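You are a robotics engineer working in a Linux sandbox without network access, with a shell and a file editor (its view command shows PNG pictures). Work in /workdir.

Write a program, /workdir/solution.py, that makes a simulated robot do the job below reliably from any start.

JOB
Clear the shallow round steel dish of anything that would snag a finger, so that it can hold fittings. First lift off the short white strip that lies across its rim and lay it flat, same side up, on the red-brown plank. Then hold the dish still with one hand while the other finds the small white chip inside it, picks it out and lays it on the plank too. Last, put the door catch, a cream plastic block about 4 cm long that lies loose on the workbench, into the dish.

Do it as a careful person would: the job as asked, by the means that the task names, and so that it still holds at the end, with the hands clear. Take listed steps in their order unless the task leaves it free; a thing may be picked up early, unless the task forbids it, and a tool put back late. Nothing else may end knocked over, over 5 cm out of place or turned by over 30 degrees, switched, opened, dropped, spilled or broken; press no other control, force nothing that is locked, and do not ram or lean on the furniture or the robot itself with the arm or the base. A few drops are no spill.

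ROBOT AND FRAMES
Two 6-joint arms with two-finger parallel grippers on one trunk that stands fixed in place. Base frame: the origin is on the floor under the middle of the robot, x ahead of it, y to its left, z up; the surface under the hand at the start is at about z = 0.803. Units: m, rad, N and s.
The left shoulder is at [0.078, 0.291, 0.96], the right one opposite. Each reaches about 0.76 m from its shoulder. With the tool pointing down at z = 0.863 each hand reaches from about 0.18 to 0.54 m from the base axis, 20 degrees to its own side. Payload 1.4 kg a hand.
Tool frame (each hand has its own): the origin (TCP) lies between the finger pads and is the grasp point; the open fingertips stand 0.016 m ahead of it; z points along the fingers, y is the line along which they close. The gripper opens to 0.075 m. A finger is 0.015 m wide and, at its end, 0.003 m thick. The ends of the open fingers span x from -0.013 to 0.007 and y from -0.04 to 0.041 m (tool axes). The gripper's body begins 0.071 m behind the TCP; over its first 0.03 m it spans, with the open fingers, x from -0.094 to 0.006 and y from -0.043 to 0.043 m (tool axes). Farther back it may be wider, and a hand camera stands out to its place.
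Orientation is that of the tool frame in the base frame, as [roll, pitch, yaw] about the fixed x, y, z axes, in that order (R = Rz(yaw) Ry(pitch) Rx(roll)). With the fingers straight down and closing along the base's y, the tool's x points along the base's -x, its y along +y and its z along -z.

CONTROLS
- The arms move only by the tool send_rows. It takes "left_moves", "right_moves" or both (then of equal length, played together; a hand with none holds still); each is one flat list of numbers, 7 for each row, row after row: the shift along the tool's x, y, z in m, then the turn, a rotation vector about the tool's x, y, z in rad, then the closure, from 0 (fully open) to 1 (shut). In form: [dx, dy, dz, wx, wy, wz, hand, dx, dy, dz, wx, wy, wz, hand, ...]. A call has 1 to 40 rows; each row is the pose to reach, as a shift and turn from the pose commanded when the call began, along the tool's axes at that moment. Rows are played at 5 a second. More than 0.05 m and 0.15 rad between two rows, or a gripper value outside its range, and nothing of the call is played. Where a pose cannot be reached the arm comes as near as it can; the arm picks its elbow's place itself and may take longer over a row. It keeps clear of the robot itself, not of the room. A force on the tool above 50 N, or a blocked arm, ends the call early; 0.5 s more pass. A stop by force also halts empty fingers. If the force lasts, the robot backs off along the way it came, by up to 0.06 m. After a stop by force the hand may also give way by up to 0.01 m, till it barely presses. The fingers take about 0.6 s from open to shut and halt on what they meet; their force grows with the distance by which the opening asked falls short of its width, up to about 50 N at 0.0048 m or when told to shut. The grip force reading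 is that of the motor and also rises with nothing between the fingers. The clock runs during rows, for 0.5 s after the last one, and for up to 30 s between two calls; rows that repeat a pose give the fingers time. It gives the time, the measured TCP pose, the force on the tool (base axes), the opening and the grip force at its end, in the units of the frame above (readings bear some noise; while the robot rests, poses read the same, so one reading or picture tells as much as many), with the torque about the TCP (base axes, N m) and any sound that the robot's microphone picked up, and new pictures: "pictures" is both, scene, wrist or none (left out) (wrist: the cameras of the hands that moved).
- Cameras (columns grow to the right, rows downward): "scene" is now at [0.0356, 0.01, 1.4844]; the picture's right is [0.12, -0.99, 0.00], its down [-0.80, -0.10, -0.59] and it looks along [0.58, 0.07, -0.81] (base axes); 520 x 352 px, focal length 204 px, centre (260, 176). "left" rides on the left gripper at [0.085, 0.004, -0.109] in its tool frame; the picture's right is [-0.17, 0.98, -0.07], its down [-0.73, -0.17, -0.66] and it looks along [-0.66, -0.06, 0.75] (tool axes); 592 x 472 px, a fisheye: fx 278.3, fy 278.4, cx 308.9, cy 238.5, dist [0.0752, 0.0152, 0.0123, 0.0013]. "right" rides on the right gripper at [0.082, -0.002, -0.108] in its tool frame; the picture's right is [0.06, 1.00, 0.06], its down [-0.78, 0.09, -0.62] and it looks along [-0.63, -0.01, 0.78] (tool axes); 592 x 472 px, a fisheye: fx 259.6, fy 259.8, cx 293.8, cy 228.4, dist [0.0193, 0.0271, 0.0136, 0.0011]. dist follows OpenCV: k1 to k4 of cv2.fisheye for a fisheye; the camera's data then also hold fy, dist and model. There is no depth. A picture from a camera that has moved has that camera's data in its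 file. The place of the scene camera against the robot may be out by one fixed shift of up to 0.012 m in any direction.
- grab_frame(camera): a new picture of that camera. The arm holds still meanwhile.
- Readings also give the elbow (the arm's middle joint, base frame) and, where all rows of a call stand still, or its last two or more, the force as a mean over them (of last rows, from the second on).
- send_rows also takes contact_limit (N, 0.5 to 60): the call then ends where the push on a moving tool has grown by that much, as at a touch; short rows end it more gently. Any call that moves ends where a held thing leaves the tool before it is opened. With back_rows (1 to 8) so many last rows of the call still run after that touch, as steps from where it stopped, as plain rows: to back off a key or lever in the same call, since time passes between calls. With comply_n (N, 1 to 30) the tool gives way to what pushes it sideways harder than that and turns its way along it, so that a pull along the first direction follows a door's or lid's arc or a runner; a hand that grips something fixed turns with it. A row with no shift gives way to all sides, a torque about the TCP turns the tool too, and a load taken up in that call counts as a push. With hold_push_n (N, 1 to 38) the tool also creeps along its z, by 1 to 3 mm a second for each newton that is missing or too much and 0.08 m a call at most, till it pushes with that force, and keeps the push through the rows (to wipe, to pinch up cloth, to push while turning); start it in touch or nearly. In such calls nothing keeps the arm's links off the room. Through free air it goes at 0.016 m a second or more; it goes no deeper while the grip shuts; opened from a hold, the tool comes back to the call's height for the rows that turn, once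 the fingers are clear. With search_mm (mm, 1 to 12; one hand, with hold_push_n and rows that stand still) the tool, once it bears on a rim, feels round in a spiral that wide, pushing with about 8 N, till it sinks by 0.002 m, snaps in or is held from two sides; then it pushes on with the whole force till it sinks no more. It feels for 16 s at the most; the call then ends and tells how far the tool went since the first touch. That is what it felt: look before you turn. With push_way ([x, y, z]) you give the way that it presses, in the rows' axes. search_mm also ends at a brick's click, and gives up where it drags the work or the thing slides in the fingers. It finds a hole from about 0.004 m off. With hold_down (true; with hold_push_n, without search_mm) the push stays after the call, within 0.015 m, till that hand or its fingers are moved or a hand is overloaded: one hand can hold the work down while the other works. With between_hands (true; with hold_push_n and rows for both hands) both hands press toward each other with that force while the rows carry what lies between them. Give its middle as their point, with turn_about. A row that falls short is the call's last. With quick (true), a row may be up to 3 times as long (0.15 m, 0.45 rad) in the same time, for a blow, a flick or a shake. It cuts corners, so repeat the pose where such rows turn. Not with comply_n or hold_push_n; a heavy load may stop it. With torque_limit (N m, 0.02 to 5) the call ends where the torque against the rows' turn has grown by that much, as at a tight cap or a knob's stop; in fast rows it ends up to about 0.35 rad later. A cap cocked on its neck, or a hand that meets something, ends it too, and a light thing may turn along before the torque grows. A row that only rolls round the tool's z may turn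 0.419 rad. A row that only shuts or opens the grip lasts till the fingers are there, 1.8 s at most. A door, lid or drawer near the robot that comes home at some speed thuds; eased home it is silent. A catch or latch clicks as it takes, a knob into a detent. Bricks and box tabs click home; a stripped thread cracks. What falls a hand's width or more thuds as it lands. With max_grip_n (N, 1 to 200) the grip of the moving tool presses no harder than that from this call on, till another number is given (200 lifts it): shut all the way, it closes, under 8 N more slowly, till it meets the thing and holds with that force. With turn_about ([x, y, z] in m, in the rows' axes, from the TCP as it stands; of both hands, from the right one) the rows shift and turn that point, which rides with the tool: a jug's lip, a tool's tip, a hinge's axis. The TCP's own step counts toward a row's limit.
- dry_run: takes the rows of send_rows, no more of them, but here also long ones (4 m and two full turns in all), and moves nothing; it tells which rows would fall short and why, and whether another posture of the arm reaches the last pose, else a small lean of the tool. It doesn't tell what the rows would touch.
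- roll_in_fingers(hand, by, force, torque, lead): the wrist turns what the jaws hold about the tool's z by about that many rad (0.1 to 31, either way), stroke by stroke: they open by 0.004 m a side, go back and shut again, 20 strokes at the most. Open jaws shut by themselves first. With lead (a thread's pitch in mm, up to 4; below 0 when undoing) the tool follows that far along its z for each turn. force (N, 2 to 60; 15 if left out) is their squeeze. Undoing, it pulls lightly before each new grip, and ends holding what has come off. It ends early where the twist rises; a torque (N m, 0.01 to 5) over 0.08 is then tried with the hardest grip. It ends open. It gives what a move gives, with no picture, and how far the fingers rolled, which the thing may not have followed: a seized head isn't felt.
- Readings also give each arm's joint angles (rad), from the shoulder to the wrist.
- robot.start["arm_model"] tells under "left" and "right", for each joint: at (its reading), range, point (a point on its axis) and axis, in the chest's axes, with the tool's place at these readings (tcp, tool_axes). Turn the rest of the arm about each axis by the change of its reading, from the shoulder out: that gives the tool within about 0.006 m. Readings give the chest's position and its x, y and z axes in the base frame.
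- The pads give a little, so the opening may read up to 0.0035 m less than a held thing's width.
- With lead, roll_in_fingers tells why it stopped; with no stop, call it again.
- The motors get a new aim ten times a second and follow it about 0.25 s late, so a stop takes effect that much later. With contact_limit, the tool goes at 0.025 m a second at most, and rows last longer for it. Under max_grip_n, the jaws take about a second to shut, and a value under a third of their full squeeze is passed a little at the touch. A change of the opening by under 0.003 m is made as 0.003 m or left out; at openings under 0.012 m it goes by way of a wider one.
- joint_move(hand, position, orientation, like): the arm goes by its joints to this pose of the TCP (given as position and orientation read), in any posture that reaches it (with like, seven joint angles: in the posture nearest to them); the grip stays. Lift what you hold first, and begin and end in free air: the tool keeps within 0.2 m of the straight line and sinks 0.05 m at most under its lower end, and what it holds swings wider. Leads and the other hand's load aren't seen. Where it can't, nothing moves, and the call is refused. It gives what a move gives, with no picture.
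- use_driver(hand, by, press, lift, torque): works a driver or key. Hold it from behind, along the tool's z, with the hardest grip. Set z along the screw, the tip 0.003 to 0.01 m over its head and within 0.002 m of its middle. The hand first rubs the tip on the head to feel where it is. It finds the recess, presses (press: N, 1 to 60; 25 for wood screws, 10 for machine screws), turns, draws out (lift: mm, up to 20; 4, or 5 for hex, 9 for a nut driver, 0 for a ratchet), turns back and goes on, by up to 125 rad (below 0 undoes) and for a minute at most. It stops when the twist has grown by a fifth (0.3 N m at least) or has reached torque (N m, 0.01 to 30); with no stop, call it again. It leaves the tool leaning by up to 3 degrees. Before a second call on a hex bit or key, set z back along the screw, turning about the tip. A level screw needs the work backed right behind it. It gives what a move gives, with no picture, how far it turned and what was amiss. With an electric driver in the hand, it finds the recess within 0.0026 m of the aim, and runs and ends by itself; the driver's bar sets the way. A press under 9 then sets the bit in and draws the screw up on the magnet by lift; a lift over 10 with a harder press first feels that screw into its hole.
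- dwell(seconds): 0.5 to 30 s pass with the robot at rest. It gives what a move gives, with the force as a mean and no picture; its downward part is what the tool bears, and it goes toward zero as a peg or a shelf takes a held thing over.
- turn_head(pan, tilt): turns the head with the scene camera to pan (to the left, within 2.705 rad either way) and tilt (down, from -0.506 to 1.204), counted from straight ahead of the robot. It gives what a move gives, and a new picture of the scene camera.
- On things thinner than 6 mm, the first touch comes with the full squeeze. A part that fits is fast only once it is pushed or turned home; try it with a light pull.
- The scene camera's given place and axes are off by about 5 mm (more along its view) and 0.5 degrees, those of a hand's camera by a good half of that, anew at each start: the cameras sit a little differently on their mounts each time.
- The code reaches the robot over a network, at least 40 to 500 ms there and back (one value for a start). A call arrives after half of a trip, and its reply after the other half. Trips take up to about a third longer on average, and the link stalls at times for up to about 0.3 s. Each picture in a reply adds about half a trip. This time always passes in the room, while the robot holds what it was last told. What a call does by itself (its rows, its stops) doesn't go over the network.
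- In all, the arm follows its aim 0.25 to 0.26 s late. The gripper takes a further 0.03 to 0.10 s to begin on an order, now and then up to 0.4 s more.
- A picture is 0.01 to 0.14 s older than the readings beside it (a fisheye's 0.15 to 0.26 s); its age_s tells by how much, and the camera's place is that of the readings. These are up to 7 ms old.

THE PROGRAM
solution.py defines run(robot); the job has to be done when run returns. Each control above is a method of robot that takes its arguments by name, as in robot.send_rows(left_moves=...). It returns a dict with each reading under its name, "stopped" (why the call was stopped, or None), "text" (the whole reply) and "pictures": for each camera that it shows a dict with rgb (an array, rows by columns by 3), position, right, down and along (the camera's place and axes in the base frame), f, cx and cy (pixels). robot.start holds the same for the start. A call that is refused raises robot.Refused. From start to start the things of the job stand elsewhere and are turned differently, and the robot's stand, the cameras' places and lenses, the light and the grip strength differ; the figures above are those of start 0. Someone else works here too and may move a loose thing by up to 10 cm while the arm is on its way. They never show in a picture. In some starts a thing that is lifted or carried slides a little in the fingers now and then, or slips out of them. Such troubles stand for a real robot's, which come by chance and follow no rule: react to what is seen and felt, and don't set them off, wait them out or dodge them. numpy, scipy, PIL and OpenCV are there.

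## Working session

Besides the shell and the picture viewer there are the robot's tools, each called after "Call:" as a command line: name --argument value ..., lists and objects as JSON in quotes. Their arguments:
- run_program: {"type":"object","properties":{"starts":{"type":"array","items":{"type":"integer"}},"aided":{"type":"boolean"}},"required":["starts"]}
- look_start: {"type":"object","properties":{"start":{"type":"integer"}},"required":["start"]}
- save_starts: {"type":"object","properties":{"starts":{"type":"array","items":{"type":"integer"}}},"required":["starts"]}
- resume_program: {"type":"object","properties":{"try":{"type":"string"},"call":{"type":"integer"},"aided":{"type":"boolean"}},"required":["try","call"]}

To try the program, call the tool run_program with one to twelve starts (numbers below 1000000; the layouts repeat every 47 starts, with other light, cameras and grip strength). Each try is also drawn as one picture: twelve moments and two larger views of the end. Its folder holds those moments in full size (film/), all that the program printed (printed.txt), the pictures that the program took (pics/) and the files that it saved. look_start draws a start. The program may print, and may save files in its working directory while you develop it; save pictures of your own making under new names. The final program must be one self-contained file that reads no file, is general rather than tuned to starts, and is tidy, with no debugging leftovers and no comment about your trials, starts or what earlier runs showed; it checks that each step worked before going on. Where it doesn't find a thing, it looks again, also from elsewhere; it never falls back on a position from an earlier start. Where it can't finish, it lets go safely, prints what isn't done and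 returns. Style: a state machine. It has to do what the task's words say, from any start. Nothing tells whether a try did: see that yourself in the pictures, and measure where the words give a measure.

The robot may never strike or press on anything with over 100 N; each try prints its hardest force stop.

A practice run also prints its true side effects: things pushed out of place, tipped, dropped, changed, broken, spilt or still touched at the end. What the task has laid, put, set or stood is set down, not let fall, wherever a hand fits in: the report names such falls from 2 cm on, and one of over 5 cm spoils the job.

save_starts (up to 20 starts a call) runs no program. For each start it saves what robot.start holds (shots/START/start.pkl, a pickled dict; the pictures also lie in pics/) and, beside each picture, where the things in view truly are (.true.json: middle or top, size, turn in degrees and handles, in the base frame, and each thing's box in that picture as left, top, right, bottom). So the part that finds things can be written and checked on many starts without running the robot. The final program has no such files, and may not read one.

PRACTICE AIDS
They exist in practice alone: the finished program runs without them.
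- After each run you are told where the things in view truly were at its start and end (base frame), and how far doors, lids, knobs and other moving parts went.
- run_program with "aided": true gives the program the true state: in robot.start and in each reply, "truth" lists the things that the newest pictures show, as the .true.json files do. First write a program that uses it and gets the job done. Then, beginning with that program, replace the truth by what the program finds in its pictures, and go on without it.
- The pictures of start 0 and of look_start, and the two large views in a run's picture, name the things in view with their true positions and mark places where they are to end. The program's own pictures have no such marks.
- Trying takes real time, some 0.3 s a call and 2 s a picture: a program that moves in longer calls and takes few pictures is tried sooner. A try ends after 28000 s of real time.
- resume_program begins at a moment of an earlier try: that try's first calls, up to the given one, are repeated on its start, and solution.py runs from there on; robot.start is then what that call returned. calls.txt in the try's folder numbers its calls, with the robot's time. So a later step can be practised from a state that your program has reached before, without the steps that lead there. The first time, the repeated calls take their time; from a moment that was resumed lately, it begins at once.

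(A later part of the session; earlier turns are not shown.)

```bash
cd /workdir && cat parts/30_things.py
```

```text
# ------------------------------------------------------------------ things

class Thing:
    """Something on the bench, found by the step in one colour cue along its outline.

    foot is the height of its underside's middle above the bench, and slope the rise along its
    length; cue weighs the logarithms of red, green and blue; contrast is the step that counts
    in full; slack is how far off a searched outline may be.
    """

    def __init__(self, name, size, cue, contrast, slack):
        self.name, self.usual, self.size = name, np.array(size), np.array(size)
        self.cue, self.contrast, self.slack = np.array(cue, np.float32), contrast, slack
        self.xy, self.yaw, self.foot, self.slope, self.inside = None, 0.0, 0.0, 0.0, None

    def at(self, xy, yaw=None, foot=None, inside=None, slope=0.0):
        moved = copy.copy(self)
        moved.xy, moved.inside, moved.slope = np.array(xy[:2], float), inside, slope
        moved.yaw = self.yaw if yaw is None else yaw
        moved.foot = self.foot if foot is None else foot
        return moved

    @property
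    def top(self):
        return self.foot + self.size[2]

    @property
    def is_long(self):
        return self.size[0] > 4 * self.size[1]

    def local(self, points):
        """Level coordinates along and across the thing."""
        return (points[..., :2] - self.xy) @ turn([0, 0, self.yaw])[:2, :2]


class Block(Thing):
    PER_SIDE = 10

    def yaws(self):
        period = np.pi / 2 if self.usual[0] == self.usual[1] else np.pi
        return np.linspace(0, period, int(period * self.size[0] / 2 / self.slack) + 1, endpoint=False)

    def outline(self, camera=None):
        """Points (z above the bench), outward normals, and the normals' share in length and width.

        They lie round the top; with a camera, at the foot of the sides that face it.
        """
        along = np.tile(np.linspace(-0.75, 0.75, self.PER_SIDE), 4)[:, None]
        normals = np.repeat([(1.0, 0), (0, 1), (-1, 0), (0, -1)], self.PER_SIDE, 0)
        axes = turn([0, 0, self.yaw])[:2, :2]
        points = (normals + along * normals[:, ::-1]) * self.size[:2] / 2 @ axes.T + self.xy
        points, outward = at_height(points, self.top), at_height(normals @ axes.T, 0.0)
        if camera is not None and self.size[2] > 0.01:
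            points[np.sum((camera - points) * outward, -1) > 0, 2] = self.foot
        points[:, 2] += self.slope * self.local(points)[:, 0]
        return points, outward, np.abs(normals)

    def outline_height(self):
        return self.top if self.size[2] < 0.01 else self.top - self.size[2] / 2

    def resize(self, change):
        self.size = self.size + np.append(change, 0)

    def distance(self, points):
        """Distance from points (z above the bench) to the block."""
        beyond = np.concatenate([np.abs(self.local(points)) - self.size[:2] / 2,
                                 points[..., 2:] - self.top], -1)
        return np.linalg.norm(np.maximum(beyond, 0), axis=-1) + np.minimum(beyond.max(-1), 0)

    def margin(self, points):
        """How far inside the block's outline points lie."""
        return np.min(self.size[:2] / 2 - np.abs(self.local(points)), -1)

    def body(self):
        """Points on the long edges (z above the bench)."""
        local = np.stack(combinations(np.linspace(-0.5, 0.5, 7), (-0.5, 0.5), (0, 1)), -1) * self.size
        return local @ turn([0, 0, self.yaw]).T + at_height(self.xy, self.foot)


class Dish(Thing):
    FLOOR = 0.004
    FLOOR_SHARE = 0.69
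    SLANT = 30 * DEG

    @property
    def radius(self):
        return self.size[0] / 2

    def yaws(self):
        return [0.0]

    def outline(self, camera=None):
        outward = heading(np.linspace(0, 2 * np.pi, 48, endpoint=False))
        return at_height(self.xy, self.top) + outward * self.radius, outward, np.tile([1.0, 0], (48, 1))

    def outline_height(self):
        return self.top

    def resize(self, change):
        self.size = self.size * (1 + change[0] / self.size[0])

    def distance(self, points):
        """Distance from points (z above the bench) to the dish's wall."""
        foot = np.array([self.FLOOR_SHARE * self.radius, self.foot + 0.002])
        wall = np.array([self.radius - 0.0015, self.top - 0.0015]) - foot
        offset = np.stack([np.linalg.norm(points[..., :2] - self.xy, axis=-1), points[..., 2]], -1) - foot
        along = np.clip(offset @ wall / (wall @ wall), 0, 1)
        return np.linalg.norm(offset - along[..., None] * wall, axis=-1) - 0.0015

    def margin(self, points):
        return self.radius - np.linalg.norm(points[..., :2] - self.xy, axis=-1)


PLANK = Block("plank", (0.372, 0.093, 0.0177), (1, -1, 0), 0.08, 0.006)
STRIP = Block("strip", (0.176, 0.020, 0.006), (0, 0, 1), 0.15, 0.004)
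CHIP = Block("chip", (0.018, 0.018, 0.003), (0.1, 0.4, 0.5), 0.10, 0.0012)
CATCH = Block("door catch", (0.040, 0.019, 0.022), (-0.6, 0, 1), 0.25, 0.005)
DISH = Dish("dish", (0.130, 0.130, 0.036), (-1, 0, 1), 0.20, 0.005)


class Bench(dict):
    """The things by name, as they were last seen."""

    def ground(self, points):
        """The height of the dish, the plank or the bare bench under points."""
        dish, plank = self[DISH.name], self[PLANK.name]
        wall = (1 - dish.FLOOR_SHARE) * dish.radius
        on_dish = np.interp(dish.margin(points), (0, 0.004, wall), (dish.top, dish.top, dish.FLOOR), left=0)
        return np.where(plank.margin(points) > 0, plank.top, on_dish)

    def rested(self, thing):
        """The thing as it rests on what lies under it."""
        if thing.name in (DISH.name, PLANK.name):
            return thing
        if thing.is_long:
            reach = np.linspace(0.002, thing.size[0] / 2, 40)
            ahead, behind = (self.ground(thing.xy + np.outer(way * reach, heading(thing.yaw)[:2])) for way in (1, -1))
            slopes = (ahead[:, None] - behind) / (reach[:, None] + reach)
            feet = behind + slopes * reach
            return thing.at(thing.xy, foot=feet.max(), slope=slopes.flat[feet.argmax()])
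        dish = self[DISH.name]
        if dish.margin(thing.xy) > 0.01:
            return thing.at(thing.xy, foot=dish.FLOOR, inside=dish)
        plank = self[PLANK.name]
        return thing.at(thing.xy, foot=plank.top if plank.margin(thing.xy) > 0 else 0.0)


def search(thing, views, bench_z, low, high, count=3):
    """The likeliest places of a thing between two corners, best first."""
    step = thing.slack / 1.5
    border = int((thing.size[0] * 0.71 + thing.slack) / step) + 2
    grid = Grid(np.subtract(low, border * step), np.add(high, border * step), step)
    rows, cols = np.array(grid.xy.shape[:2]) - 2 * border
    layers = []
    for view in views:
        logs, valid = grid.draw(view, bench_z + thing.outline_height())
        layers.append((blur(logs @ thing.cue, 0.7) / thing.contrast, valid))
    best, best_yaw = np.full((rows, cols), -np.inf), np.zeros((rows, cols))
    for yaw in thing.yaws():
        points, outward, _ = thing.at((0, 0), yaw).outline()
        score = np.zeros((rows, cols), np.float32)
        for point, normal in zip(points[:, :2], outward[:, :2] * thing.slack):
            inner, outer = [np.s_[r:r + rows, c:c + cols] for r, c in
                            np.round(np.array([point - normal, point + normal]) / step).astype(int) + border]
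            for cue, valid in layers:
                score += np.clip(cue[inner] - cue[outer], -0.5, 1.5) * (valid[inner] & valid[outer])
        best_yaw[score > best] = yaw
        best = np.maximum(best, score)
    found = []
    for _ in range(count):
        cell = np.array(np.unravel_index(best.argmax(), best.shape))
        found.append(thing.at(grid.place(cell + border), best_yaw[tuple(cell)], inside=thing.inside))
        cv2.circle(best, cell[::-1].tolist(), int(0.7 * thing.size[1] / step), -1e9, -1)
    return found


def edge_steps(thing, view, bench_z, reach):
    """For each outline point: where along its normal the cue steps down, how much, and if it is seen.

    A side that faces the camera may be lit or dark, so its upper and its lower edge are both tried.
    """
    camera = view.position - bench_z * UP
    offsets, edges = np.linspace(-reach, reach, 21), []
    for points, outward, _ in (thing.outline(), thing.outline(camera)):
        rays = points - camera
        length = length_of(rays)
        grain = length / view.focal[0] / np.sqrt(1.001 - (np.sum(rays * outward, 1) / length) ** 2)
        half = np.clip(1.2 * grain, 0.4 * thing.slack, 0.3 * thing.size[1])[:, None]
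        inner, outer = [points[:, None] + bench_z * UP + (offsets + sign * half)[..., None] * outward[:, None]
                        for sign in (-1, 1)]
        steps = (sample(view.logs, view.project(inner)) - sample(view.logs, view.project(outer))) @ thing.cue
        seen = view.sees(inner[:, 10]) & view.sees(outer[:, 10]) & (grain < 0.35 * thing.size[1])
        seen &= rays[:, 2] < -0.15 * length
        if thing.inside is not None:
            over_rim = points + rays * ((thing.inside.top - points[:, 2]) / rays[:, 2])[:, None]
            seen &= thing.inside.margin(over_rim) > 0.004
        pick = np.argmax(steps * np.exp(-0.5 * (offsets / reach) ** 2), 1)
        edges.append(np.array([offsets[pick], steps[np.arange(len(pick)), pick], seen, grain]))
    offset, step, seen, grain = np.where(edges[0][1] > edges[1][1], *edges)
    return offset, np.clip(step / thing.contrast, 0, 1), seen > 0, grain


def fit(thing, views, bench_z):
    """Move and size a thing so that its outline lies on the edges in the views."""
    thing = copy.copy(thing)
    for reach in np.array([max(2.5, 0.08 * thing.size[0] / thing.slack), 2, 1.5, 1, 0.7]) * thing.slack:
        slopes, gaps, weights = [], [], []
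        for view in views:
            offset, strength, seen, grain = edge_steps(thing, view, bench_z, reach)
            points, outward, share = thing.outline()
            spin = np.cross(points - at_height(thing.xy, 0), outward)[:, 2]
            slopes.append(np.column_stack([outward[:, :2], spin, share / 2]))
            gaps.append(offset)
            weights.append(seen * strength ** 2 / (grain ** 2 + 0.0007 ** 2))
        slopes, gaps, weights = np.vstack(slopes), np.concatenate(gaps), np.concatenate(weights)
        stiffness = np.r_[0.004, 0.004, 0.008 / thing.size[0], 0.025 * thing.usual[:2]] ** -2
        usual = np.r_[0, 0, 0, thing.usual[:2] - thing.size[:2]]
        change = np.zeros(5)
        for tolerance in (2 * reach, 0.5 * reach, 0.25 * reach):
            weighted = slopes.T * weights / (1 + ((gaps - slopes @ change) / tolerance) ** 2) ** 2
            change = np.linalg.solve(weighted @ slopes + np.diag(stiffness), weighted @ gaps + stiffness * usual)
        thing.xy, thing.yaw = thing.xy + change[:2], thing.yaw + change[2]
        thing.resize(change[3:])
    return thing


def agreement(thing, views, bench_z):
    """How well the views bear out the outline (0 to 1), its worst quarter counting most; the share seen."""
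    total, count = 0.0, 0
    for view in views:
        _, strength, seen, _ = edge_steps(thing, view, bench_z, 0.6 * thing.slack)
        total, count = total + strength ** 2 * seen, count + seen
    quarters = [part.sum() / number.sum() for part, number in zip(total.reshape(4, -1), count.reshape(4, -1))
                if number.sum() >= 3]
    if not quarters:
        return 0.0, 0.0
    odd_size = max(np.abs(thing.size / thing.usual - 1).max() - 0.12, 0)
    return (np.mean(quarters) + min(quarters)) / 2 - 2 * odd_size, float(np.mean(count > 0))


def rate(guess, views, bench_z):
    """The merit (0 to 1) of a guess once it is fitted, and the fitted thing."""
    fitted = fit(guess, views, bench_z)
    quality, seen = agreement(fitted, views, bench_z)
    return quality * min(1.0, seen / 0.7), fitted


def candidates(thing, views, bench_z, low, high, count):
    return [rate(guess, views, bench_z) for guess in search(thing, views, bench_z, low, high, count)]
```

```bash
cd /workdir && cat parts/40_motion.py parts/50_planning.py
```

```text
# ------------------------------------------------------------------ motion

TRAVEL_HEIGHT = 0.06
CARRY_HEIGHT = 0.052


class Trouble(Exception):
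    """A step did not work out."""


class Arm:
    """Moves one arm to true poses, allowing for its calibration and the friction of its joints.

    joints and command are the motors' angles, as read and as asked; ways tells on which side of
    their backlash the first two joints rest.
    """

    # How far each joint trails its command (rad), and how much that grows with its load (rad / N m).
    FRICTION = np.array([3.2, 4.5, 5.7, 4.0, 4.6, 4.5]) / 1000
    FRICTION_BY_LOAD = np.array([0, 0.8, 0, 0, 0, 0]) / 1000
    BACKLASH = 0.0025
    END_MARGIN = np.array([0.06, 0.06, 0.22, 0.05, 0.06, 0.08])

    def __init__(self, rig, hand):
        self.rig, self.hand = rig, hand
        self.nominal = rig.calibration.nominal[hand]
        self.low, self.high = self.nominal.low + self.END_MARGIN, self.nominal.high - self.END_MARGIN
        self.joints = self.command = self.nominal.read(rig.reply, hand)
        self.ways, self.closure = np.zeros(2), 0.0

    def update(self, reply):
        joints = self.nominal.read(reply, self.hand)
        self.ways = np.clip(self.ways + (joints - self.joints)[:2] / self.BACKLASH, -1, 1)
        self.joints = joints

    @property
    def model(self):
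        return self.rig.calibration.model(self.hand)

    @property
    def opening(self):
        return self.rig.reply[self.hand + "_grip_width"]

    def loads(self, joints, ways):
        """What bends the joints, in the order of Calibration.LOADED_JOINTS."""
        torque = self.nominal.gravity_torque(joints)
        return np.r_[ways, torque[[1, 3, 4]], np.tanh(torque[4] / 0.05)]

    def friction(self, joints):
        return self.FRICTION + self.FRICTION_BY_LOAD * np.abs(self.nominal.gravity_torque(joints))

    def error(self, joints, ways):
        return self.rig.calibration.joint_error(self.hand, self.loads(joints, ways))

    def true_joints(self):
        return self.joints + self.error(self.joints, self.ways)

    def motors_for(self, true, ways):
        rough = true - self.error(true, ways)
        return np.clip(true - self.error(rough, ways), self.nominal.low + 0.02, self.nominal.high - 0.02)

    def chain(self):
        return self.model.chain(self.true_joints())

    def pose(self):
        return self.chain()[:2]

    def strain(self, positions, tools):
        """A cost for poses that grows as the elbow straightens, and is endless out of reach."""
        joints = self.model.inverse(positions, tools) - self.error(self.joints, self.ways)
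        within = np.all((joints > self.low) & (joints < self.high), -1)
        return np.where(within, (np.maximum(self.low[2] + 0.35 - joints[:, 2], 0) / 0.25) ** 2, np.inf)

    def distance(self, points):
        """Distance from points to the hand, or to an upright wall along the arm and all beyond it."""
        origin, axes, joints, _ = self.chain()
        span, offset = (joints[3] - joints[0])[:2], (points - joints[0])[..., :2]
        beyond = offset @ unit(span) - length_of(span)
        inward = SIDE[self.hand] * offset @ unit(span[::-1] * [1, -1])
        nearest = np.where(beyond > 0, np.hypot(beyond, np.maximum(inward, 0)), inward) - 0.05
        local = (points - origin) @ axes
        for low, high in HAND_BOXES:
            nearest = np.minimum(nearest, length_of(local - np.clip(local, low, high)))
        return nearest

    def way_to(self, position, tool, step):
        """Poses from here to there, round the arm's base and through the range of its wrist."""
        base = at_height(self.model.points[0], 0)

        def coordinates(point, axes):
            bearing = self.model.bearing_to(point)
            yaw, tilt, lean = tool_angles(axes)
            return np.array([bearing, flat_distance(point, base), point[2], wrap(yaw - bearing), tilt, lean])

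        start, end = coordinates(*self.pose()), coordinates(position, tool)
        change = end - start
        travel = np.linalg.norm([change[0] * max(start[1], end[1]), change[1], change[2]])
        turning = np.linalg.norm([change[0] + change[3], change[4], change[5]])
        rows = np.arange(1, int(max(travel / step, turning / min(0.11, 6 * step))) + 6)
        speed = np.minimum(np.minimum(rows / 4, (rows[::-1] / 6) ** 1.5), 1)
        share = np.cumsum(speed) / speed.sum()
        bearing, radius, z, yaw, tilt, lean = (start + np.outer(share, change)).T
        return base + heading(bearing) * radius[:, None] + np.outer(z, UP), tool_axes(bearing + yaw, tilt, lean)

    def move(self, position, tool, step=0.03, opening=None):
        """Go to a pose; each joint's command leads it by its friction."""
        last, ways, lead, commands = self.true_joints(), self.ways, self.command - self.joints, []
        positions, tools = self.way_to(position, tool, step)
        for wanted, true in zip(positions, self.model.inverse(positions, tools)):
            ways = np.clip(ways + (true - last)[:2] / self.BACKLASH, -1, 1)
            aim = self.motors_for(true, ways)
            height = self.model.pose(aim + self.error(aim, ways))[0][2]
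            if height < min(wanted[2] - 0.008, self.rig.bench_z + 0.085):
                raise Trouble(f"the {self.hand} arm has no level way to its next pose")
            friction = self.friction(aim)
            lead, last = np.clip(lead + 4 * (true - last), -friction, friction), true
            commands.append(aim + lead)
        if opening is not None:
            self.closure = self.closure_for(opening)
        self.send(commands + commands[-1:] * 3)

    def raised(self, position, tool, height):
        """The position at which the whole hand is at least so high above the bench."""
        return at_height(position, max(position[2], self.rig.bench_z + height + hand_drop(tool, self.opening)))

    def rise(self, height=TRAVEL_HEIGHT, step=0.015):
        position, tool = self.pose()
        above = self.raised(position, tool, height)
        if above[2] > position[2] + 0.004:
            self.move(above, tool, step)

    def travel(self, position, tool, opening=FULL_OPENING):
        """Go over the things and round the other arm to a pose, or to above it if it lies among them."""
        self.rise()
        if self.is_parked():
            self.move(*self.gate())
        position = self.raised(position, tool, TRAVEL_HEIGHT)
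        positions, tools = self.way_to(position, tool, 0.03)
        points = positions[:, None] + hand_points(FULL_OPENING)[0] @ tools.transpose(0, 2, 1)
        if self.rig.other(self).distance(points).min() < 0.012:
            base, outward = self.model.points[0], turn(0.25 * SIDE[self.hand] * UP)
            for point, axes in (self.pose(), (position, tool)):
                self.move(base + outward @ (point - base), outward @ axes, opening=opening)
        self.move(position, tool, opening=opening)

    def is_parked(self):
        return SIDE[self.hand] * self.model.bearing_to(self.pose()[0]) > 60 * DEG

    def park(self):
        """Swing out to the side, high over the bench and out of the scene camera's way."""
        if not self.is_parked():
            self.travel(*self.gate())
            self.move(np.array([0.17, 0.5 * SIDE[self.hand], 1.0]), tool_axes(55 * DEG * SIDE[self.hand], 10 * DEG))

    def gate(self):
        """The pose, high and straight ahead of the shoulder, between the parking place and the work."""
        return np.array([0.33, 0.29 * SIDE[self.hand], 0.99]), tool_axes(0.0, 15 * DEG)

    def nudge(self, true):
        """Move the command slowly toward these joint angles, taking up most of the friction at once."""
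        change = true - self.true_joints()
        ways = np.sign(change) * (np.abs(change) > 0.0008)
        slack = np.maximum(0.7 * self.friction(self.joints) - ways * (self.command - self.joints), 0)
        aim = self.motors_for(true, np.where(ways[:2], ways[:2], self.ways))
        command = self.command + 0.9 * (aim - self.joints) + ways * slack
        rows = int(length_of(self.model.pose(true)[0] - self.pose()[0]) / 0.003) + 2
        self.send([*np.linspace(self.command + ways * slack, command, rows), *[command] * 3])

    def settle(self, position, tool, tolerance=0.0012):
        """Creep to a pose close by, through free air."""
        true = self.model.inverse(position[None], tool[None])[0]
        position = self.model.pose(true)[0]
        for _ in range(8):
            here, axes = self.pose()
            gap, turning = position - here, turn_vector(tool @ axes.T)
            if max(length_of(gap[:2]), abs(gap[2]) / 1.5, length_of(turning) / 10) < tolerance:
                return
            self.nudge(true)
        if length_of(position - self.pose()[0]) > 0.008:
            raise Trouble(f"the {self.hand} hand does not get to its pose")

    def bears_down(self):
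        """Whether the command lies farther below the hand than friction accounts for."""
        here, _, points, axes = self.chain()
        held_back = np.abs(np.cross(axes, here - points)[:, 2]) @ self.friction(self.joints)
        return self.nominal.pose(self.joints)[0][2] - self.nominal.pose(self.command)[0][2] > held_back + 0.002

    def touch_down(self, position, tool, beyond):
        """Sink step by step onto what lies at a pose, but no farther than so much beyond it."""
        for _ in range(14):
            here, axes = self.pose()
            if here[2] < position[2] - beyond:
                return
            if here[2] > position[2] + 0.007:
                lower, axes = at_height(position, here[2] - 0.005), tool
            else:
                lower = here - 0.003 * UP
            self.nudge(self.model.inverse(lower[None], axes[None])[0])
            if self.pose()[0][2] > (here[2] + lower[2]) / 2 and self.bears_down():
                return

    @staticmethod
    def closure_for(opening):
        return 0.0 if opening >= FULL_OPENING else 1 - opening / 0.076

    def grip(self, opening, force=None):
        """Open or shut the fingers in place.  Returns the opening that they came to."""
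        self.closure = self.closure_for(opening)
        self.send([self.command] * (7 if force else 3), **({"max_grip_n": force} if force else {}))
        return self.opening

    def ease_shut(self, opening):
        """Close step by step, so that a thin thing is met without a jolt."""
        for wider in (0.012, 0.007, 0.0035, 0.0):
            self.grip(opening + wider)

    def send(self, commands, **options):
        fine, last = [], self.command
        for command in np.clip(commands, self.nominal.low + 0.005, self.nominal.high - 0.005):
            (here, axes), (there, tool) = self.nominal.pose(last), self.nominal.pose(command)
            parts = max(np.linalg.norm(there - here) / 0.04, np.linalg.norm(turn_vector(tool @ axes.T)) / 0.12)
            fine.extend(np.linspace(last, command, int(parts) + 2)[1:])
            last = command
        for first in range(0, len(fine), 40):
            here, axes = self.nominal.pose(self.command)
            rows = [np.r_[(there - here) @ axes, turn_vector(axes.T @ tool), self.closure]
                    for there, tool in map(self.nominal.pose, fine[first:first + 40])]
            self.command = fine[first + len(rows) - 1]
            reply = self.rig.call("send_rows", **{self.hand + "_moves": np.ravel(rows).tolist()}, **options)
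            if reply["stopped"] or "short by" in reply["text"]:
                self.command = self.joints
                raise Trouble(reply["stopped"] or f"the {self.hand} arm fell short of a pose")


class Rig:
    """The robot with its calibration, its arms and its cameras."""

    def __init__(self, robot):
        self.robot, self.reply = robot, robot.start
        self.calibration = Calibration(robot.start)
        self.arms = {hand: Arm(self, hand) for hand in HANDS}

    @property
    def bench_z(self):
        return self.calibration.bench_z

    def other(self, arm):
        return self.arms["left" if arm.hand == "right" else "right"]

    def call(self, control, **arguments):
        self.reply = getattr(self.robot, control)(**arguments)
        for arm in self.arms.values():
            arm.update(self.reply)
        return self.reply

    def picture(self, name, calibrate=True):
        view = View(name, self.robot.grab_frame(camera=name)["pictures"][name])
        if name in self.arms:
            arm = self.arms[name]
            view.joints, view.loads, view.opening = arm.joints, arm.loads(arm.joints, arm.ways), arm.opening
        self.calibration.place(view)
        for arm in self.arms.values():
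            tcp, tool, joints, _ = arm.chain()
            if arm.hand == name:
                tcp, tool = view.tool_pose
            else:
                cube = np.stack(combinations(*[(-0.04, 0.04)] * 3), -1)
                for start, end in zip(joints[:3], joints[1:4]):
                    view.hide(np.vstack([start + cube, end + cube]), 2)
            rough = arm.hand == name and name not in self.calibration.fingertips
            for part in hand_parts(arm.opening):
                view.hide(part @ tool.T + tcp, 14 if rough else 4)
        if calibrate:
            self.calibration.add(view)
        return view


# ---------------------------------------------------------------- planning

PLATFORM = Block("platform", (0.6, 0.86, 0.07), (0, 0, 0), 0, 0).at((-0.15, 0))

Grasp = namedtuple("Grasp", "arm position tool opening width on_ground thing")


class Planner:
    """Chooses poses that an arm reaches with its hand clear of the things and of the other hand."""

    def __init__(self, rig, things):
        self.rig, self.things = rig, things

    def room(self, arm, positions, tools, opening, ignore=None):
        """The hand's least distance to anything, in each pose; the fingers may touch bench and plank."""
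        local, on_finger = hand_points(opening)
        points = positions[:, None] + local @ tools.transpose(0, 2, 1) - self.rig.bench_z * UP
        room = np.where(on_finger, np.inf, points[..., 2])
        if not self.rig.other(arm).is_parked():
            room = np.minimum(room, self.rig.other(arm).distance(points + self.rig.bench_z * UP) - 0.015)
        for thing in [PLATFORM, *self.things.values()]:
            near = (points[..., 2] < thing.top + 0.02) & (thing.name != ignore)
            if thing.name == PLANK.name:
                near &= ~on_finger | (points[..., 2] < thing.top - 0.003)
            room[near] = np.minimum(room[near], thing.distance(points[near]))
        return np.min(room - 0.03 * length_of(local - TIP_CORNERS[0]), axis=1)

    def ranked(self, arm, positions, tools, cost, opening, ignore=None):
        """Yields the indices of the poses that will do, the cheap and roomy ones first."""
        cost = cost + arm.strain(positions, tools)
        opening, order = np.broadcast_to(opening, cost.shape), np.flatnonzero(np.isfinite(cost))
        order = order[np.argsort(cost[order])]
        for first in range(0, len(order), 500):
            batch = order[first:first + 500]
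            room = self.room(arm, positions[batch], tools[batch], opening[batch], ignore)
            total = cost[batch] + (np.maximum(0.006 - room, 0) / 0.003) ** 2
            yield from (batch[k] for k in np.argsort(total) if room[k] > 0)

    def view(self, arm, thing, earlier=()):
        """A pose from which the hand's camera looks down on a thing, from another side than before."""
        target = at_height(thing.xy, self.rig.bench_z + thing.top)
        yaw, tilt, lean, aside, distance = combinations(
            degrees(-100, 100, 20), degrees(0, 50, 10), degrees(-45, 45, 15),
            degrees(5, 20, 15), (0.18, 0.21, 0.24, 0.28))
        tools = tool_axes(arm.model.bearing_to(target) + yaw, tilt, lean)
        rays = tools[..., 2] * np.cos(aside)[:, None] - tools[..., 0] * np.sin(aside)[:, None]
        positions = target - rays * distance[:, None] - tools @ self.rig.calibration.mount(arm.hand)[0]
        turning = length_of(arm.model.inverse(positions, tools) - arm.joints)
        cost = (8 * (1 + rays[:, 2]) + 0.5 * turning ** 2 - aside
                + ((distance - 0.19 - 0.25 * thing.size[0]) / 0.06) ** 2)
        for view in earlier:
            cost += 3 * np.maximum(1 - np.linalg.norm(rays - unit(target - view.position), axis=1) / 0.35, 0)
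        cost[positions[:, 2] - hand_drop(tools, FULL_OPENING) < self.rig.bench_z + TRAVEL_HEIGHT] = np.inf
        for k in self.ranked(arm, positions, tools, cost, FULL_OPENING):
            return positions[k], tools[k]
        return None

    def grasp(self, arm, thing):
        """The best grasp with which the thing can also be set down where it belongs."""
        tried = set()
        for grasp in self.grasps(arm, thing):
            attitude = (grasp.width, *np.round(tool_angles(grasp.tool)[1:], 2))
            if attitude not in tried and self.setting_down(grasp):
                return grasp
            tried.add(attitude)
        return None

    def grasps(self, arm, thing):
        """Yields grasps across a block."""
        length = thing.size[0]
        if thing.is_long:
            choices = (0, 2), degrees(-24, 24, 6), np.linspace(-1, 1, 13) * (length / 2 - 0.012), [0.02]
        else:
            choices = range(4), [0.0], np.linspace(-0.3, 0.3, 5) * thing.size[1], (0.006, 0.009, 0.012, 0.016)
        side, lean, along, gap, skew, tilt = combinations(*choices, degrees(-20, 20, 5), degrees(0, 51, 3))
        width = np.where(side % 2, length, thing.size[1])
        opening = width + gap + 0.012 * np.abs(skew)
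        yaw = thing.yaw + side * np.pi / 2
        tools = tool_axes(yaw + skew, tilt, lean)
        spots = at_height(thing.xy, 0) + heading(yaw) * along[:, None]
        top = thing.top + thing.slope * thing.local(spots)[:, 0]
        if thing.is_long:
            ground, depth = self.things.ground(spots), 0.0105
        else:
            ground, depth = np.full(len(spots), thing.foot), 0.017
        level = np.maximum(top - depth, ground)
        pads = np.column_stack(np.broadcast_arrays(0.002, 0, 0.017 - (top - level) / 2))
        positions = spots - np.einsum("nij,nj->ni", tools, pads)
        positions[:, 2] = self.rig.bench_z + level + tip_drop(tools)
        cost = ((skew / (9 * DEG)) ** 2 + ((tilt - 15 * DEG) / (20 * DEG)) ** 2 + (lean / (8 * DEG)) ** 2
                + (along / (0.25 * length)) ** 2 + (np.maximum(0.016 - gap, 0) / 0.005) ** 2
                + (width - thing.size[1]) / 0.01)
        cost[(level == ground) & (np.abs(lean) > 0.01)] = np.inf
        for k in self.ranked(arm, positions, tools, cost, opening, thing.name):
            middle = spots[k] - heading(yaw[k] + skew[k]) * along[k]
            yield Grasp(arm, positions[k], tools[k], opening[k], width[k], level[k] == ground[k],
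                        thing.at(middle, thing.yaw + skew[k], slope=thing.slope))

    def carrying(self, grasp, middles, yaws, height):
        """Poses that bring the grasped thing level to places, it and the hand down to that height."""
        thing = grasp.thing
        turns = (Rotation.from_rotvec(np.multiply.outer(yaws, UP)).as_matrix()
                 @ turn([0, np.arctan(thing.slope), 0]) @ turn([0, 0, -thing.yaw]))
        offsets = turns @ (grasp.position - at_height(thing.xy, self.rig.bench_z + thing.foot))
        tools = turns @ grasp.tool
        offsets[..., 2] = np.maximum(offsets[..., 2], hand_drop(tools, grasp.width))
        return at_height(middles, self.rig.bench_z + height) + offsets, tools

    def spots_on_plank(self, thing):
        """Middles, yaws and costs of the places on the plank, and their height."""
        plank = self.things[PLANK.name]
        yaws = np.append(degrees(-15, 15, 5), degrees(165, 195, 5)) if thing.is_long else degrees(0, 345, 15)
        along, across, yaw = combinations(np.linspace(-0.16, 0.16, 33), np.linspace(-0.025, 0.025, 5), yaws)
        middles = at_height(plank.xy, 0) + np.outer(along, heading(plank.yaw))
        middles += np.outer(across, heading(plank.yaw + np.pi / 2))
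        ends = [middles + sign * heading(plank.yaw + yaw) * thing.size[0] / 2 for sign in (-1, 1)]
        margin = plank.margin(np.array(ends)).min(0) - thing.size[1] / 2
        for other in self.things.values():
            if other.name not in (thing.name, plank.name):
                axis = at_height(np.linspace(*ends, 9), plank.top)
                margin = np.minimum(margin, other.distance(axis).min(0) - thing.size[1] / 2)
        cost = (np.maximum(0.035 - margin, 0) / 0.01) ** 2 + (along / (0.05 if thing.is_long else 0.15)) ** 2
        return middles, plank.yaw + yaw, np.where(margin > 0.008, cost, np.inf), plank.top

    def spots_in_dish(self, thing):
        """Middles, yaws and costs of the places on the dish's floor, and their height."""
        dish = self.things[DISH.name]
        off, way, yaw = combinations((0, 0.005, 0.01, 0.015), degrees(0, 315, 45), degrees(0, 350, 10))
        middles = at_height(dish.xy, 0) + heading(way) * off[:, None]
        return middles, yaw, (off / 0.007) ** 2, dish.FLOOR

    def setting_down(self, grasp):
        """The grasped thing as it will lie when it is set down where it belongs."""
        arm, thing = grasp.arm, grasp.thing
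        inside = self.things[DISH.name] if thing.name == CATCH.name else None
        middles, yaws, cost, foot = self.spots_in_dish(thing) if inside else self.spots_on_plank(thing)
        positions, tools = self.carrying(grasp, middles, yaws, foot)
        ahead = np.arctan2(-tools[:, 1, 0], -tools[:, 0, 0])
        cost = (cost + 0.3 * wrap(ahead - arm.model.bearing_to(positions.T)) ** 2
                + 0.3 * wrap(yaws - thing.yaw) ** 2 + 4 * length_of(middles[:, :2] - thing.xy))
        for k in self.ranked(arm, positions, tools, cost, grasp.width + 0.012, thing.name):
            return thing.at(middles[k], yaws[k], foot, inside)
        return None

    def hold(self, arm):
        """A pose with the fingers astride the dish's wall, on the side away from the other hand."""
        dish = self.things[DISH.name]
        way, side, tilt = combinations(degrees(77, 181, 26), (-1, 1), degrees(-15, 30, 5))
        outward = heading(way * SIDE[arm.hand])
        tools = tool_axes(way * SIDE[arm.hand] + side * np.pi / 2, tilt, side * dish.SLANT)
        rims = at_height(dish.xy, self.rig.bench_z + dish.top) + outward * (dish.radius - 0.001)
        positions = rims - tools @ [-0.002, 0, 0.003]
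        cost = ((way - 100 * DEG) / (25 * DEG)) ** 2 + (tilt / (15 * DEG)) ** 2
        for k in self.ranked(arm, positions, tools, cost, 0.03, dish.name):
            return positions[k], tools[k]
        return None
```

```bash
cd /workdir && cat parts/60_finding.py; cat dev/hooks.py
```

```text
# ----------------------------------------------------------------- finding

BENCH_LOW, BENCH_HIGH = np.array([0.22, -0.52]), np.array([0.76, 0.42])
# Calibration poses of the left hand, mirrored for the right: x, y, height, then yaw, tilt, lean in degrees.
CALIBRATION_POSES = [(0.42, 0.28, 0.18, 0, 8, 0), (0.44, 0.22, 0.12, 35, 5, -12),
                     (0.45, 0.12, 0.13, -90, 0, 0), (0.50, 0.08, 0.15, -100, 10, 30),
                     (0.52, 0.00, 0.15, -35, 38, 0), (0.46, 0.05, 0.17, -30, 15, 0)]
GOOD_MERIT, FAIR_MERIT = 0.55, 0.28


class Finder:
    """Keeps track of where the things lie."""

    def __init__(self, rig, planner):
        self.rig, self.planner, self.things = rig, planner, planner.things
        self.recent, self.confirmed = [], set()

    def calibrate(self, arm):
        side = SIDE[arm.hand]
        for x, y, height, yaw, tilt, lean in CALIBRATION_POSES:
            arm.travel(np.array([x, side * y, self.rig.bench_z + height]),
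                       tool_axes(side * yaw * DEG, tilt * DEG, side * lean * DEG))
            self.rig.picture(arm.hand)
        self.rig.calibration.see_fingers(arm.hand)

    def without_others(self, view, thing):
        """The view with the other white things blanked out."""
        view = copy.copy(view)
        view.free = view.free.copy()
        for name in self.confirmed - {thing.name, DISH.name, PLANK.name}:
            view.hide(self.things[name].body() + self.rig.bench_z * UP, 1)
        return view

    def spot(self, thing, view, low, high, count, least_merit):
        """The places between two corners where the view shows the thing, best first."""
        views, rated = [self.without_others(view, thing)], []
        for merit, found in candidates(thing, views, self.rig.bench_z, low, high, count):
            for _ in range(2):
                rested = self.things.rested(found)
                if abs(rested.foot - found.foot) > 0.001 or abs(rested.slope - found.slope) > 0.01:
                    ray = at_height(found.xy, self.rig.bench_z + found.top) - view.position
                    rested.xy = found.xy + ray[:2] / ray[2] * (rested.foot - found.foot)
                    merit, found = rate(rested, views, self.rig.bench_z)
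            rated.append((merit, found))
        return [found for merit, found in sorted(rated, key=lambda entry: -entry[0]) if merit > least_merit]

    def look_at(self, arm, thing, earlier=()):
        pose = self.planner.view(arm, thing, earlier)
        if pose is None:
            return None
        arm.travel(*pose)
        self.recent.append(self.rig.picture(arm.hand))
        return self.recent[-1]

    def shows_well(self, view, thing):
        middle = at_height(thing.xy, self.rig.bench_z + thing.top)
        ray = middle - view.position
        return length_of(ray) < 0.3 and unit(ray)[2] < -0.8 and view.sees(middle)

    def examine(self, arm, thing, patience):
        """The thing as measured from two sides with the hand's camera; None if too many looks miss it."""
        ready = [view for view in self.recent[-2:] if view.name == arm.hand and self.shows_well(view, thing)]
        tried, good = [], []
        while len(good) < 2:
            if len(tried) - len(good) > (2 if good else patience):
                return None
            view = ready.pop() if ready else self.look_at(arm, thing, tried)
            if view is None:
                return None
            tried.append(view)
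            reach = 0.01 if good else 0.04
            for thing in self.spot(thing, view, thing.xy - reach, thing.xy + reach, 2, GOOD_MERIT)[:1]:
                good.append(self.without_others(view, thing))
        return fit(thing, good, self.rig.bench_z)

    def guesses(self, arm, kind):
        """Yields places to examine: where the thing was, what shows around there, then all the bench."""
        last = self.things.get(kind.name)
        if last:
            yield self.things.rested(last)
            for view in self.recent[-1:]:
                yield from self.spot(kind, view, last.xy - 0.14, last.xy + 0.14, 3, FAIR_MERIT)
        arm.park()
        yield from self.from_above(kind)
        for y, x in itertools.product(SIDE[arm.hand] * np.array([0.3, 0.15, 0.0, -0.1]), (0.4, 0.55)):
            middle = np.array([x, y])
            view = self.look_at(arm, PLANK.at(middle))
            if view:
                yield from self.spot(kind, view, middle - 0.14, middle + 0.14, 3, GOOD_MERIT)

    def from_above(self, kind, view=None):
        """The places where the scene camera seems to show a thing."""
        view = view or self.rig.picture("scene", calibrate=False)
        return self.spot(kind, view, BENCH_LOW, BENCH_HIGH, 5, FAIR_MERIT)

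    def find(self, arm, kind):
        for guess in self.guesses(arm, kind):
            found = self.examine(arm, guess, patience=2 if guess.inside else 0)
            if found:
                self.things[kind.name] = self.things.rested(found)
                self.confirmed.add(kind.name)
                return self.things[kind.name]
        raise Trouble(f"the {kind.name} was not found")

    def still_there(self, kind, view):
        """False if the view shows the thing's known place without it."""
        thing, views = self.things[kind.name], [self.without_others(view, kind)]
        quality, seen = agreement(thing, views, self.rig.bench_z)
        if seen < 0.3 or quality > FAIR_MERIT:
            return True
        fitted = fit(thing, views, self.rig.bench_z)
        return agreement(fitted, views, self.rig.bench_z)[0] > FAIR_MERIT and flat_distance(fitted.xy, thing.xy) < 0.006




# ======== development hooks (never part of the final file)
import pickle, time, traceback
np.set_printoptions(precision=1, suppress=True, linewidth=200)
DEV = dict(log=[], views=[], calls=[], truth={}, n=0, events=[], rig=None)
def say(*a): DEV['log'].append(' '.join(str(x) for x in a))
def tdesc(t): return '%s xy %s yaw %.1f size %s foot %.1f slope %.2f' % (t.name, t.xy * 1000, t.yaw / DEG, t.size * 1000, t.foot * 1000, t.slope)
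def terr(t):
    T = DEV['truth'].get(t.name.split()[-1])
    return '' if T is None else ' ERR %s yaw %.1f' % ((t.xy - T['centre'][:2]) * 1000, wrap(t.yaw / DEG - T['yaw'], 90))
class Rec:
    def __init__(s, robot): s.r, s.start, s.Refused = robot, robot.start, robot.Refused; s.note(robot.start)
    def note(s, r):
        T = r.get('truth') or []
        for t in (T['things'] if isinstance(T, dict) else T):
            k = t['name'].split()[-1]
            if t['name'] not in ('short trim strip', 'hardwood plank', 'steel parts dish', 'plastic chip', 'door catch'): continue
            old = DEV['truth'].get(k)
            if old is None or any(old[f] != t[f] for f in ('centre', 'yaw', 'tilt')): say('      TRUTH', k, t['centre'], t['yaw'], 'tilt', t['tilt'], t['foot_top_z'], t['size'] if old is None else '')
            DEV['truth'][k] = t
    def __getattr__(s, n):
        f = getattr(s.r, n)
        def g(**k):
            DEV['n'] += 1
            r = f(**k); s.note(r)
            DEV['calls'].append((n, k, {a: b for a, b in r.items() if a != 'pictures'}))
            nt = [l for l in r['text'].split('\n') if l and not l.startswith(('left_', 'right_', 'chest', 'head', 'time')) and 'joints allow' not in l]
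            if nt and n != 'grab_frame': say('   #%d NOTE' % DEV['n'], r.get('stopped'), nt)
            return r
        return g
def wrap_method(cls, name, after):
    f = getattr(cls, name)
    def g(self, *a, **k):
        out = f(self, *a, **k); after(self, out, *a, **k); return out
    g.__name__ = name
    setattr(cls, name, g)
def _moved(tag):
    def after(arm, out, position, tool, *a, **k):
        p, R = arm.pose(); r = arm.rig.reply
        say('   #%d %s %s to %s h %.1f ang %s err %s %s F %s w %.1f t %.0f' % (DEV['n'], tag, arm.hand[0], position[:2] * 1000, (position[2] - tip_drop(tool) - arm.rig.bench_z) * 1000, tool_angles(tool) / DEG, (p - position) * 1000, turn_vector(R @ tool.T) / DEG, r[arm.hand + '_ft_force'], arm.opening * 1000, r['time_s']))
    return after
wrap_method(Arm, 'move', _moved('move')); wrap_method(Arm, 'settle', _moved('settle')); wrap_method(Arm, 'touch_down', _moved('touch'))
wrap_method(Arm, 'grip', lambda arm, out, *a, **k: say('   #%d grip' % DEV['n'], arm.hand[0], np.round(a, 4).tolist(), 'w %.1f' % (arm.opening * 1000), 'gf', arm.rig.reply[arm.hand + '_grasp_force'], 'F', arm.rig.reply[arm.hand + '_ft_force'], 'at', arm.pose()[0] * 1000))
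_send = Arm.send
def send(arm, commands, **k):
    before = (arm.joints, arm.command)
    try: _send(arm, commands, **k)
    finally: DEV['events'].append(('send', DEV['n'], arm.hand, *before, np.array(commands), arm.joints, arm.nominal.gravity_torque(arm.joints)))
Arm.send = send
def _pic(rig, v, name, *a, **k):
    c = rig.calibration; DEV['rig'] = rig; v.number = DEV['n']; v.truth = dict(DEV['truth']); DEV['views'].append(v)
    ties = sum(len(r[0]) for p, r in c.matches.items() if c.views[p[0]] is v)
    say('   #%d pic' % DEV['n'], name, 'ties', ties, 'bench %.1f' % (c.bench_z * 1000), '' if name == 'scene' else 'play %s' % np.round(np.ones(6) * v.play / DEG, 2).tolist())
wrap_method(Rig, 'picture', _pic)
_candidates = candidates
def candidates(thing, views, *a, **k):
    out = _candidates(thing, views, *a, **k)
    say('      cand', [v.number for v in views], thing.name, ' | '.join('%.2f %s %.0f f%.0f' % (m, np.round(t.xy * 1000), t.yaw / DEG, t.foot * 1000) for m, t in out))
    return out
def _found(f, t, arm, kind, *a, **k):
    say('   FOUND', tdesc(t), terr(t)); DEV['events'].append(('found', DEV['n'], dict(vars(t), inside=None)))
wrap_method(Finder, 'find', _found)
def _still(f, out, kind, view):
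    t = f.things[kind.name]; s = fit(t, [view], f.rig.bench_z)
    say('      still', kind.name, out, 'before %.2f %.2f after %.2f %.2f' % (*agreement(t, [view], f.rig.bench_z), *agreement(s, [view], f.rig.bench_z)), 'shift', (s.xy - t.xy) * 1000)
wrap_method(Finder, 'still_there', _still)
def _state(name):
    f = getattr(Job, name)
    def g(self):
        say('== %s %s call %d cpu %.0f' % (name, self.step and self.step.kind.name, DEV['n'], time.process_time()))
        try: return f(self)
        except Exception as e: say('!! TROUBLE', name, repr(e)); raise
    g.__name__ = name
    setattr(Job, name, g)
for _n in 'calibrate survey hold_dish free_dish locate take carry set_down review recover give_up'.split():
    if hasattr(Job, _n): _state(_n)
_run = run
def run(robot):
    try: _run(Rec(robot))
    except Exception: say(traceback.format_exc()); print(traceback.format_exc()[-600:])
    finally:
        open('dev.txt', 'w').write('\n'.join(DEV['log']) + '\n')
        keep = lambda v: {k: (np.packbits(x) if k == 'free' else x) for k, x in vars(v).items() if k not in ('rgb', 'logs')}
        c = DEV['rig'] and DEV['rig'].calibration
        pickle.dump(dict(views=[keep(v) for v in DEV['views']], calls=DEV['calls'], events=DEV['events'], values=c and c.values), open('dev.pkl', 'wb'))
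```

```bash
cd /workdir && cat parts/70_job.py
```

```text
# --------------------------------------------------------------------- job

Step = namedtuple("Step", "kind hand support wording")
STEPS = (Step(STRIP, "right", PLANK, "lay the strip on the plank"),
         Step(CHIP, "right", PLANK, "lay the chip on the plank while the dish is held"),
         Step(CATCH, "left", DISH, "put the door catch into the dish"))
GRIP_FORCE = 25
WALL_OPENING = 0.03
MOST_VISITS = 10


class Job:
    """The state machine.  Each state is a method that returns the next one or raises Trouble."""

    def __init__(self, robot):
        self.rig, self.things = Rig(robot), Bench()
        self.planner = Planner(self.rig, self.things)
        self.finder = Finder(self.rig, self.planner)
        self.steadying = self.rig.arms["left"]
        self.scene = self.step = self.grasp = self.goal = None
        self.holding_dish, self.to_do = False, list(STEPS)

    @property
    def arm(self):
        return self.rig.arms[self.step.hand]

    def run(self):
        state, visits = self.calibrate, Counter()
        while state:
            visits[state, self.step] += 1
            if visits[state, self.step] > MOST_VISITS:
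                state = self.give_up
            try:
                state = state()
            except (Trouble, self.rig.robot.Refused) as trouble:
                print(f"{state.__name__}: {trouble}")
                state = self.recover

    # The states

    def calibrate(self):
        for arm in self.rig.arms.values():
            arm.rise(0.15)
            arm.park()
        self.rig.call("turn_head", pan=0.0, tilt=1.0)
        scene = self.rig.picture("scene")
        for arm in self.rig.arms.values():
            self.rig.other(arm).park()
            self.finder.calibrate(arm)
        self.scene = scene
        return self.survey

    def survey(self):
        for kind in (PLANK, DISH):
            for guess in self.finder.from_above(kind, self.scene):
                self.things.setdefault(kind.name, guess)
            self.finder.find(self.rig.arms["right"], kind)
        dish = self.things[DISH.name]
        self.things[STRIP.name], self.things[CHIP.name] = STRIP.at(dish.xy), CHIP.at(dish.xy)
        return self.choose_step

    def choose_step(self):
        self.step = self.to_do[0] if self.to_do else None
        needs_hold = self.step is not None and self.step.kind is CHIP
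        if needs_hold != self.holding_dish:
            return self.hold_dish if needs_hold else self.free_dish
        return self.locate if self.step else self.review

    def hold_dish(self):
        arm = self.steadying
        self.arm.travel(*self.arm.gate())
        self.finder.find(arm, DISH)
        pose = self.planner.hold(arm)
        if pose is None:
            raise Trouble("the dish's rim is out of reach")
        position, tool = pose
        approach = 0.022 * tool[:, 2]
        arm.travel(position - approach, tool, WALL_OPENING)
        self.last_look(arm, DISH)
        arm.move(position - approach, tool, 0.015)
        arm.settle(position - approach, tool, 0.002)
        self.holding_dish = True
        arm.settle(position, tool)
        arm.ease_shut(0.0015)
        if not self.dish_is_pinched():
            raise Trouble("the dish's wall is not in the fingers")
        return self.locate

    def free_dish(self):
        self.holding_dish = False
        self.steadying.grip(WALL_OPENING)
        position, tool = self.steadying.pose()
        self.steadying.move(position - 0.025 * tool[:, 2], tool, 0.01)
        self.steadying.rise()
        self.finder.recent.clear()
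        return self.choose_step

    def locate(self):
        """Find the step's thing.  The step is done when it is seen lying where it belongs."""
        if not self.holding_dish:
            self.rig.other(self.arm).park()
        last = self.things.get(self.step.kind.name)
        over_plank = last is not None and self.things[PLANK.name].margin(last.xy) > 0
        self.finder.find(self.arm, PLANK if over_plank else DISH)
        if self.lies_in_place(self.finder.find(self.arm, self.step.kind)):
            self.to_do.remove(self.step)
            return self.choose_step
        return self.take

    def take(self):
        arm, thing = self.arm, self.things[self.step.kind.name]
        grasp = self.planner.grasp(arm, thing)
        if grasp is None:
            raise Trouble(f"there is no way to grasp the {thing.name}")
        position, tool = grasp.position, grasp.tool
        arm.travel(position, tool, grasp.opening)
        self.last_look(arm, thing.inside or thing)
        if self.holding_dish and not self.dish_is_pinched():
            raise Trouble("the dish is no longer held")
        above = arm.raised(position, tool, thing.top + 0.01)
        arm.move(above, tool, 0.015)
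        arm.settle(above, tool)
        if grasp.on_ground:
            arm.touch_down(position, tool, 0.012)
        else:
            arm.settle(position, tool)
        arm.grip(0.0, GRIP_FORCE)
        self.grasp = grasp._replace(position=at_height(grasp.position, arm.pose()[0][2]))
        self.check_grip()
        return self.carry

    def carry(self):
        """Lift the thing and bring it over its place; look whether that place is still there."""
        arm, grasp = self.arm, self.grasp
        carried = self.carried_thing()
        lifted = self.planner.carrying(grasp, carried.xy, carried.yaw, CARRY_HEIGHT)
        arm.move(*lifted, 0.01)
        arm.settle(*lifted, 0.004)
        self.check_grip()
        self.goal = self.planner.setting_down(grasp)
        if self.goal is None:
            raise Trouble(f"there is no place for the {carried.name} within reach")
        arm.move(*self.planner.carrying(grasp, self.goal.xy, self.goal.yaw, CARRY_HEIGHT), 0.02)
        self.check_grip()
        if self.finder.still_there(self.step.support, self.rig.picture(arm.hand)):
            return self.set_down
        for moved in self.finder.from_above(self.step.support)[:1]:
            self.things[moved.name] = moved
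        return self.carry

    def set_down(self):
        arm, goal = self.arm, self.goal
        position, tool = self.planner.carrying(self.grasp, goal.xy, goal.yaw, goal.foot)
        arm.move(position + 0.01 * UP, tool, 0.01)
        arm.touch_down(position, tool, 0.001)
        self.grasp, self.things[goal.name] = None, goal
        arm.grip(arm.opening + 0.012)
        arm.rise(step=0.01)
        return self.locate

    def review(self):
        """With the hands out of the way, see that all still lies where it was put."""
        for arm in self.rig.arms.values():
            arm.park()
        view = self.rig.picture("scene", calibrate=False)
        self.to_do = [step for step in STEPS
                      if not all(self.finder.still_there(kind, view) for kind in (step.kind, step.support))]
        if self.to_do:
            self.finder.recent.clear()
            return self.choose_step
        print("Done: the strip and the chip lie on the plank, the door catch in the dish.")
        return None

    def recover(self):
        """After a trouble: go on with what is still in the fingers, else draw the hands up and look anew."""
        self.finder.recent.clear()
        if self.grasp and self.has_grip():
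            return self.carry
        if self.grasp:
            self.things[self.grasp.thing.name] = self.carried_thing()
            self.finder.confirmed.discard(self.grasp.thing.name)
            opening, self.grasp = self.grasp.opening, None
            if self.arm.opening > 0.002:
                self.arm.grip(max(opening, self.arm.opening + 0.006))
        for arm in self.rig.arms.values():
            if arm is not self.steadying or not self.holding_dish:
                arm.rise()
        if self.holding_dish and not self.dish_is_pinched():
            return self.free_dish
        if self.scene is None:
            return self.calibrate
        return self.choose_step if CHIP.name in self.things else self.survey

    def give_up(self):
        """Put down what is held, clear the hands and say what is left."""
        actions = [self.put_down_here] * bool(self.grasp) + [self.free_dish] * self.holding_dish
        for action in actions + [arm.park for arm in self.rig.arms.values()]:
            try:
                action()
            except (Trouble, self.rig.robot.Refused) as trouble:
                print(f"give_up: {trouble}")
        print("Not done:", "; ".join(step.wording for step in self.to_do) or "the last look at the work")

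    # What the states are made of

    def last_look(self, arm, kind):
        self.finder.recent.clear()
        if not self.finder.still_there(kind, self.rig.picture(arm.hand)):
            raise Trouble(f"the {kind.name} is no longer where it was")

    def dish_is_pinched(self):
        return self.steadying.opening > 0.0018 and self.rig.reply[self.steadying.hand + "_grasp_force"] > 2

    def has_grip(self):
        return -0.006 < self.arm.opening - self.grasp.width < 0.008 and self.arm.closure == 1

    def check_grip(self):
        if not self.has_grip():
            raise Trouble(f"the {self.grasp.thing.name} is not in the fingers")

    def carried_thing(self):
        """The grasped thing, as far as the hand has taken it."""
        thing, (position, tool) = self.grasp.thing, self.arm.pose()
        turned = tool @ self.grasp.tool.T
        middle = position + turned @ (at_height(thing.xy, self.rig.bench_z + thing.foot) - self.grasp.position)
        return thing.at(middle, angle_about(UP, heading(0.0), turned @ heading(thing.yaw)))

    def put_down_here(self):
        self.goal = self.things.rested(self.carried_thing())
        self.set_down()

    def lies_in_place(self, thing):
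        if thing.name == CHIP.name and self.things[STRIP.name].margin(thing.outline()[0]).max() > -0.002:
            return False
        return self.things[self.step.support.name].margin(thing.body()).min() > 0.004


def run(robot):
    Job(robot).run()
```

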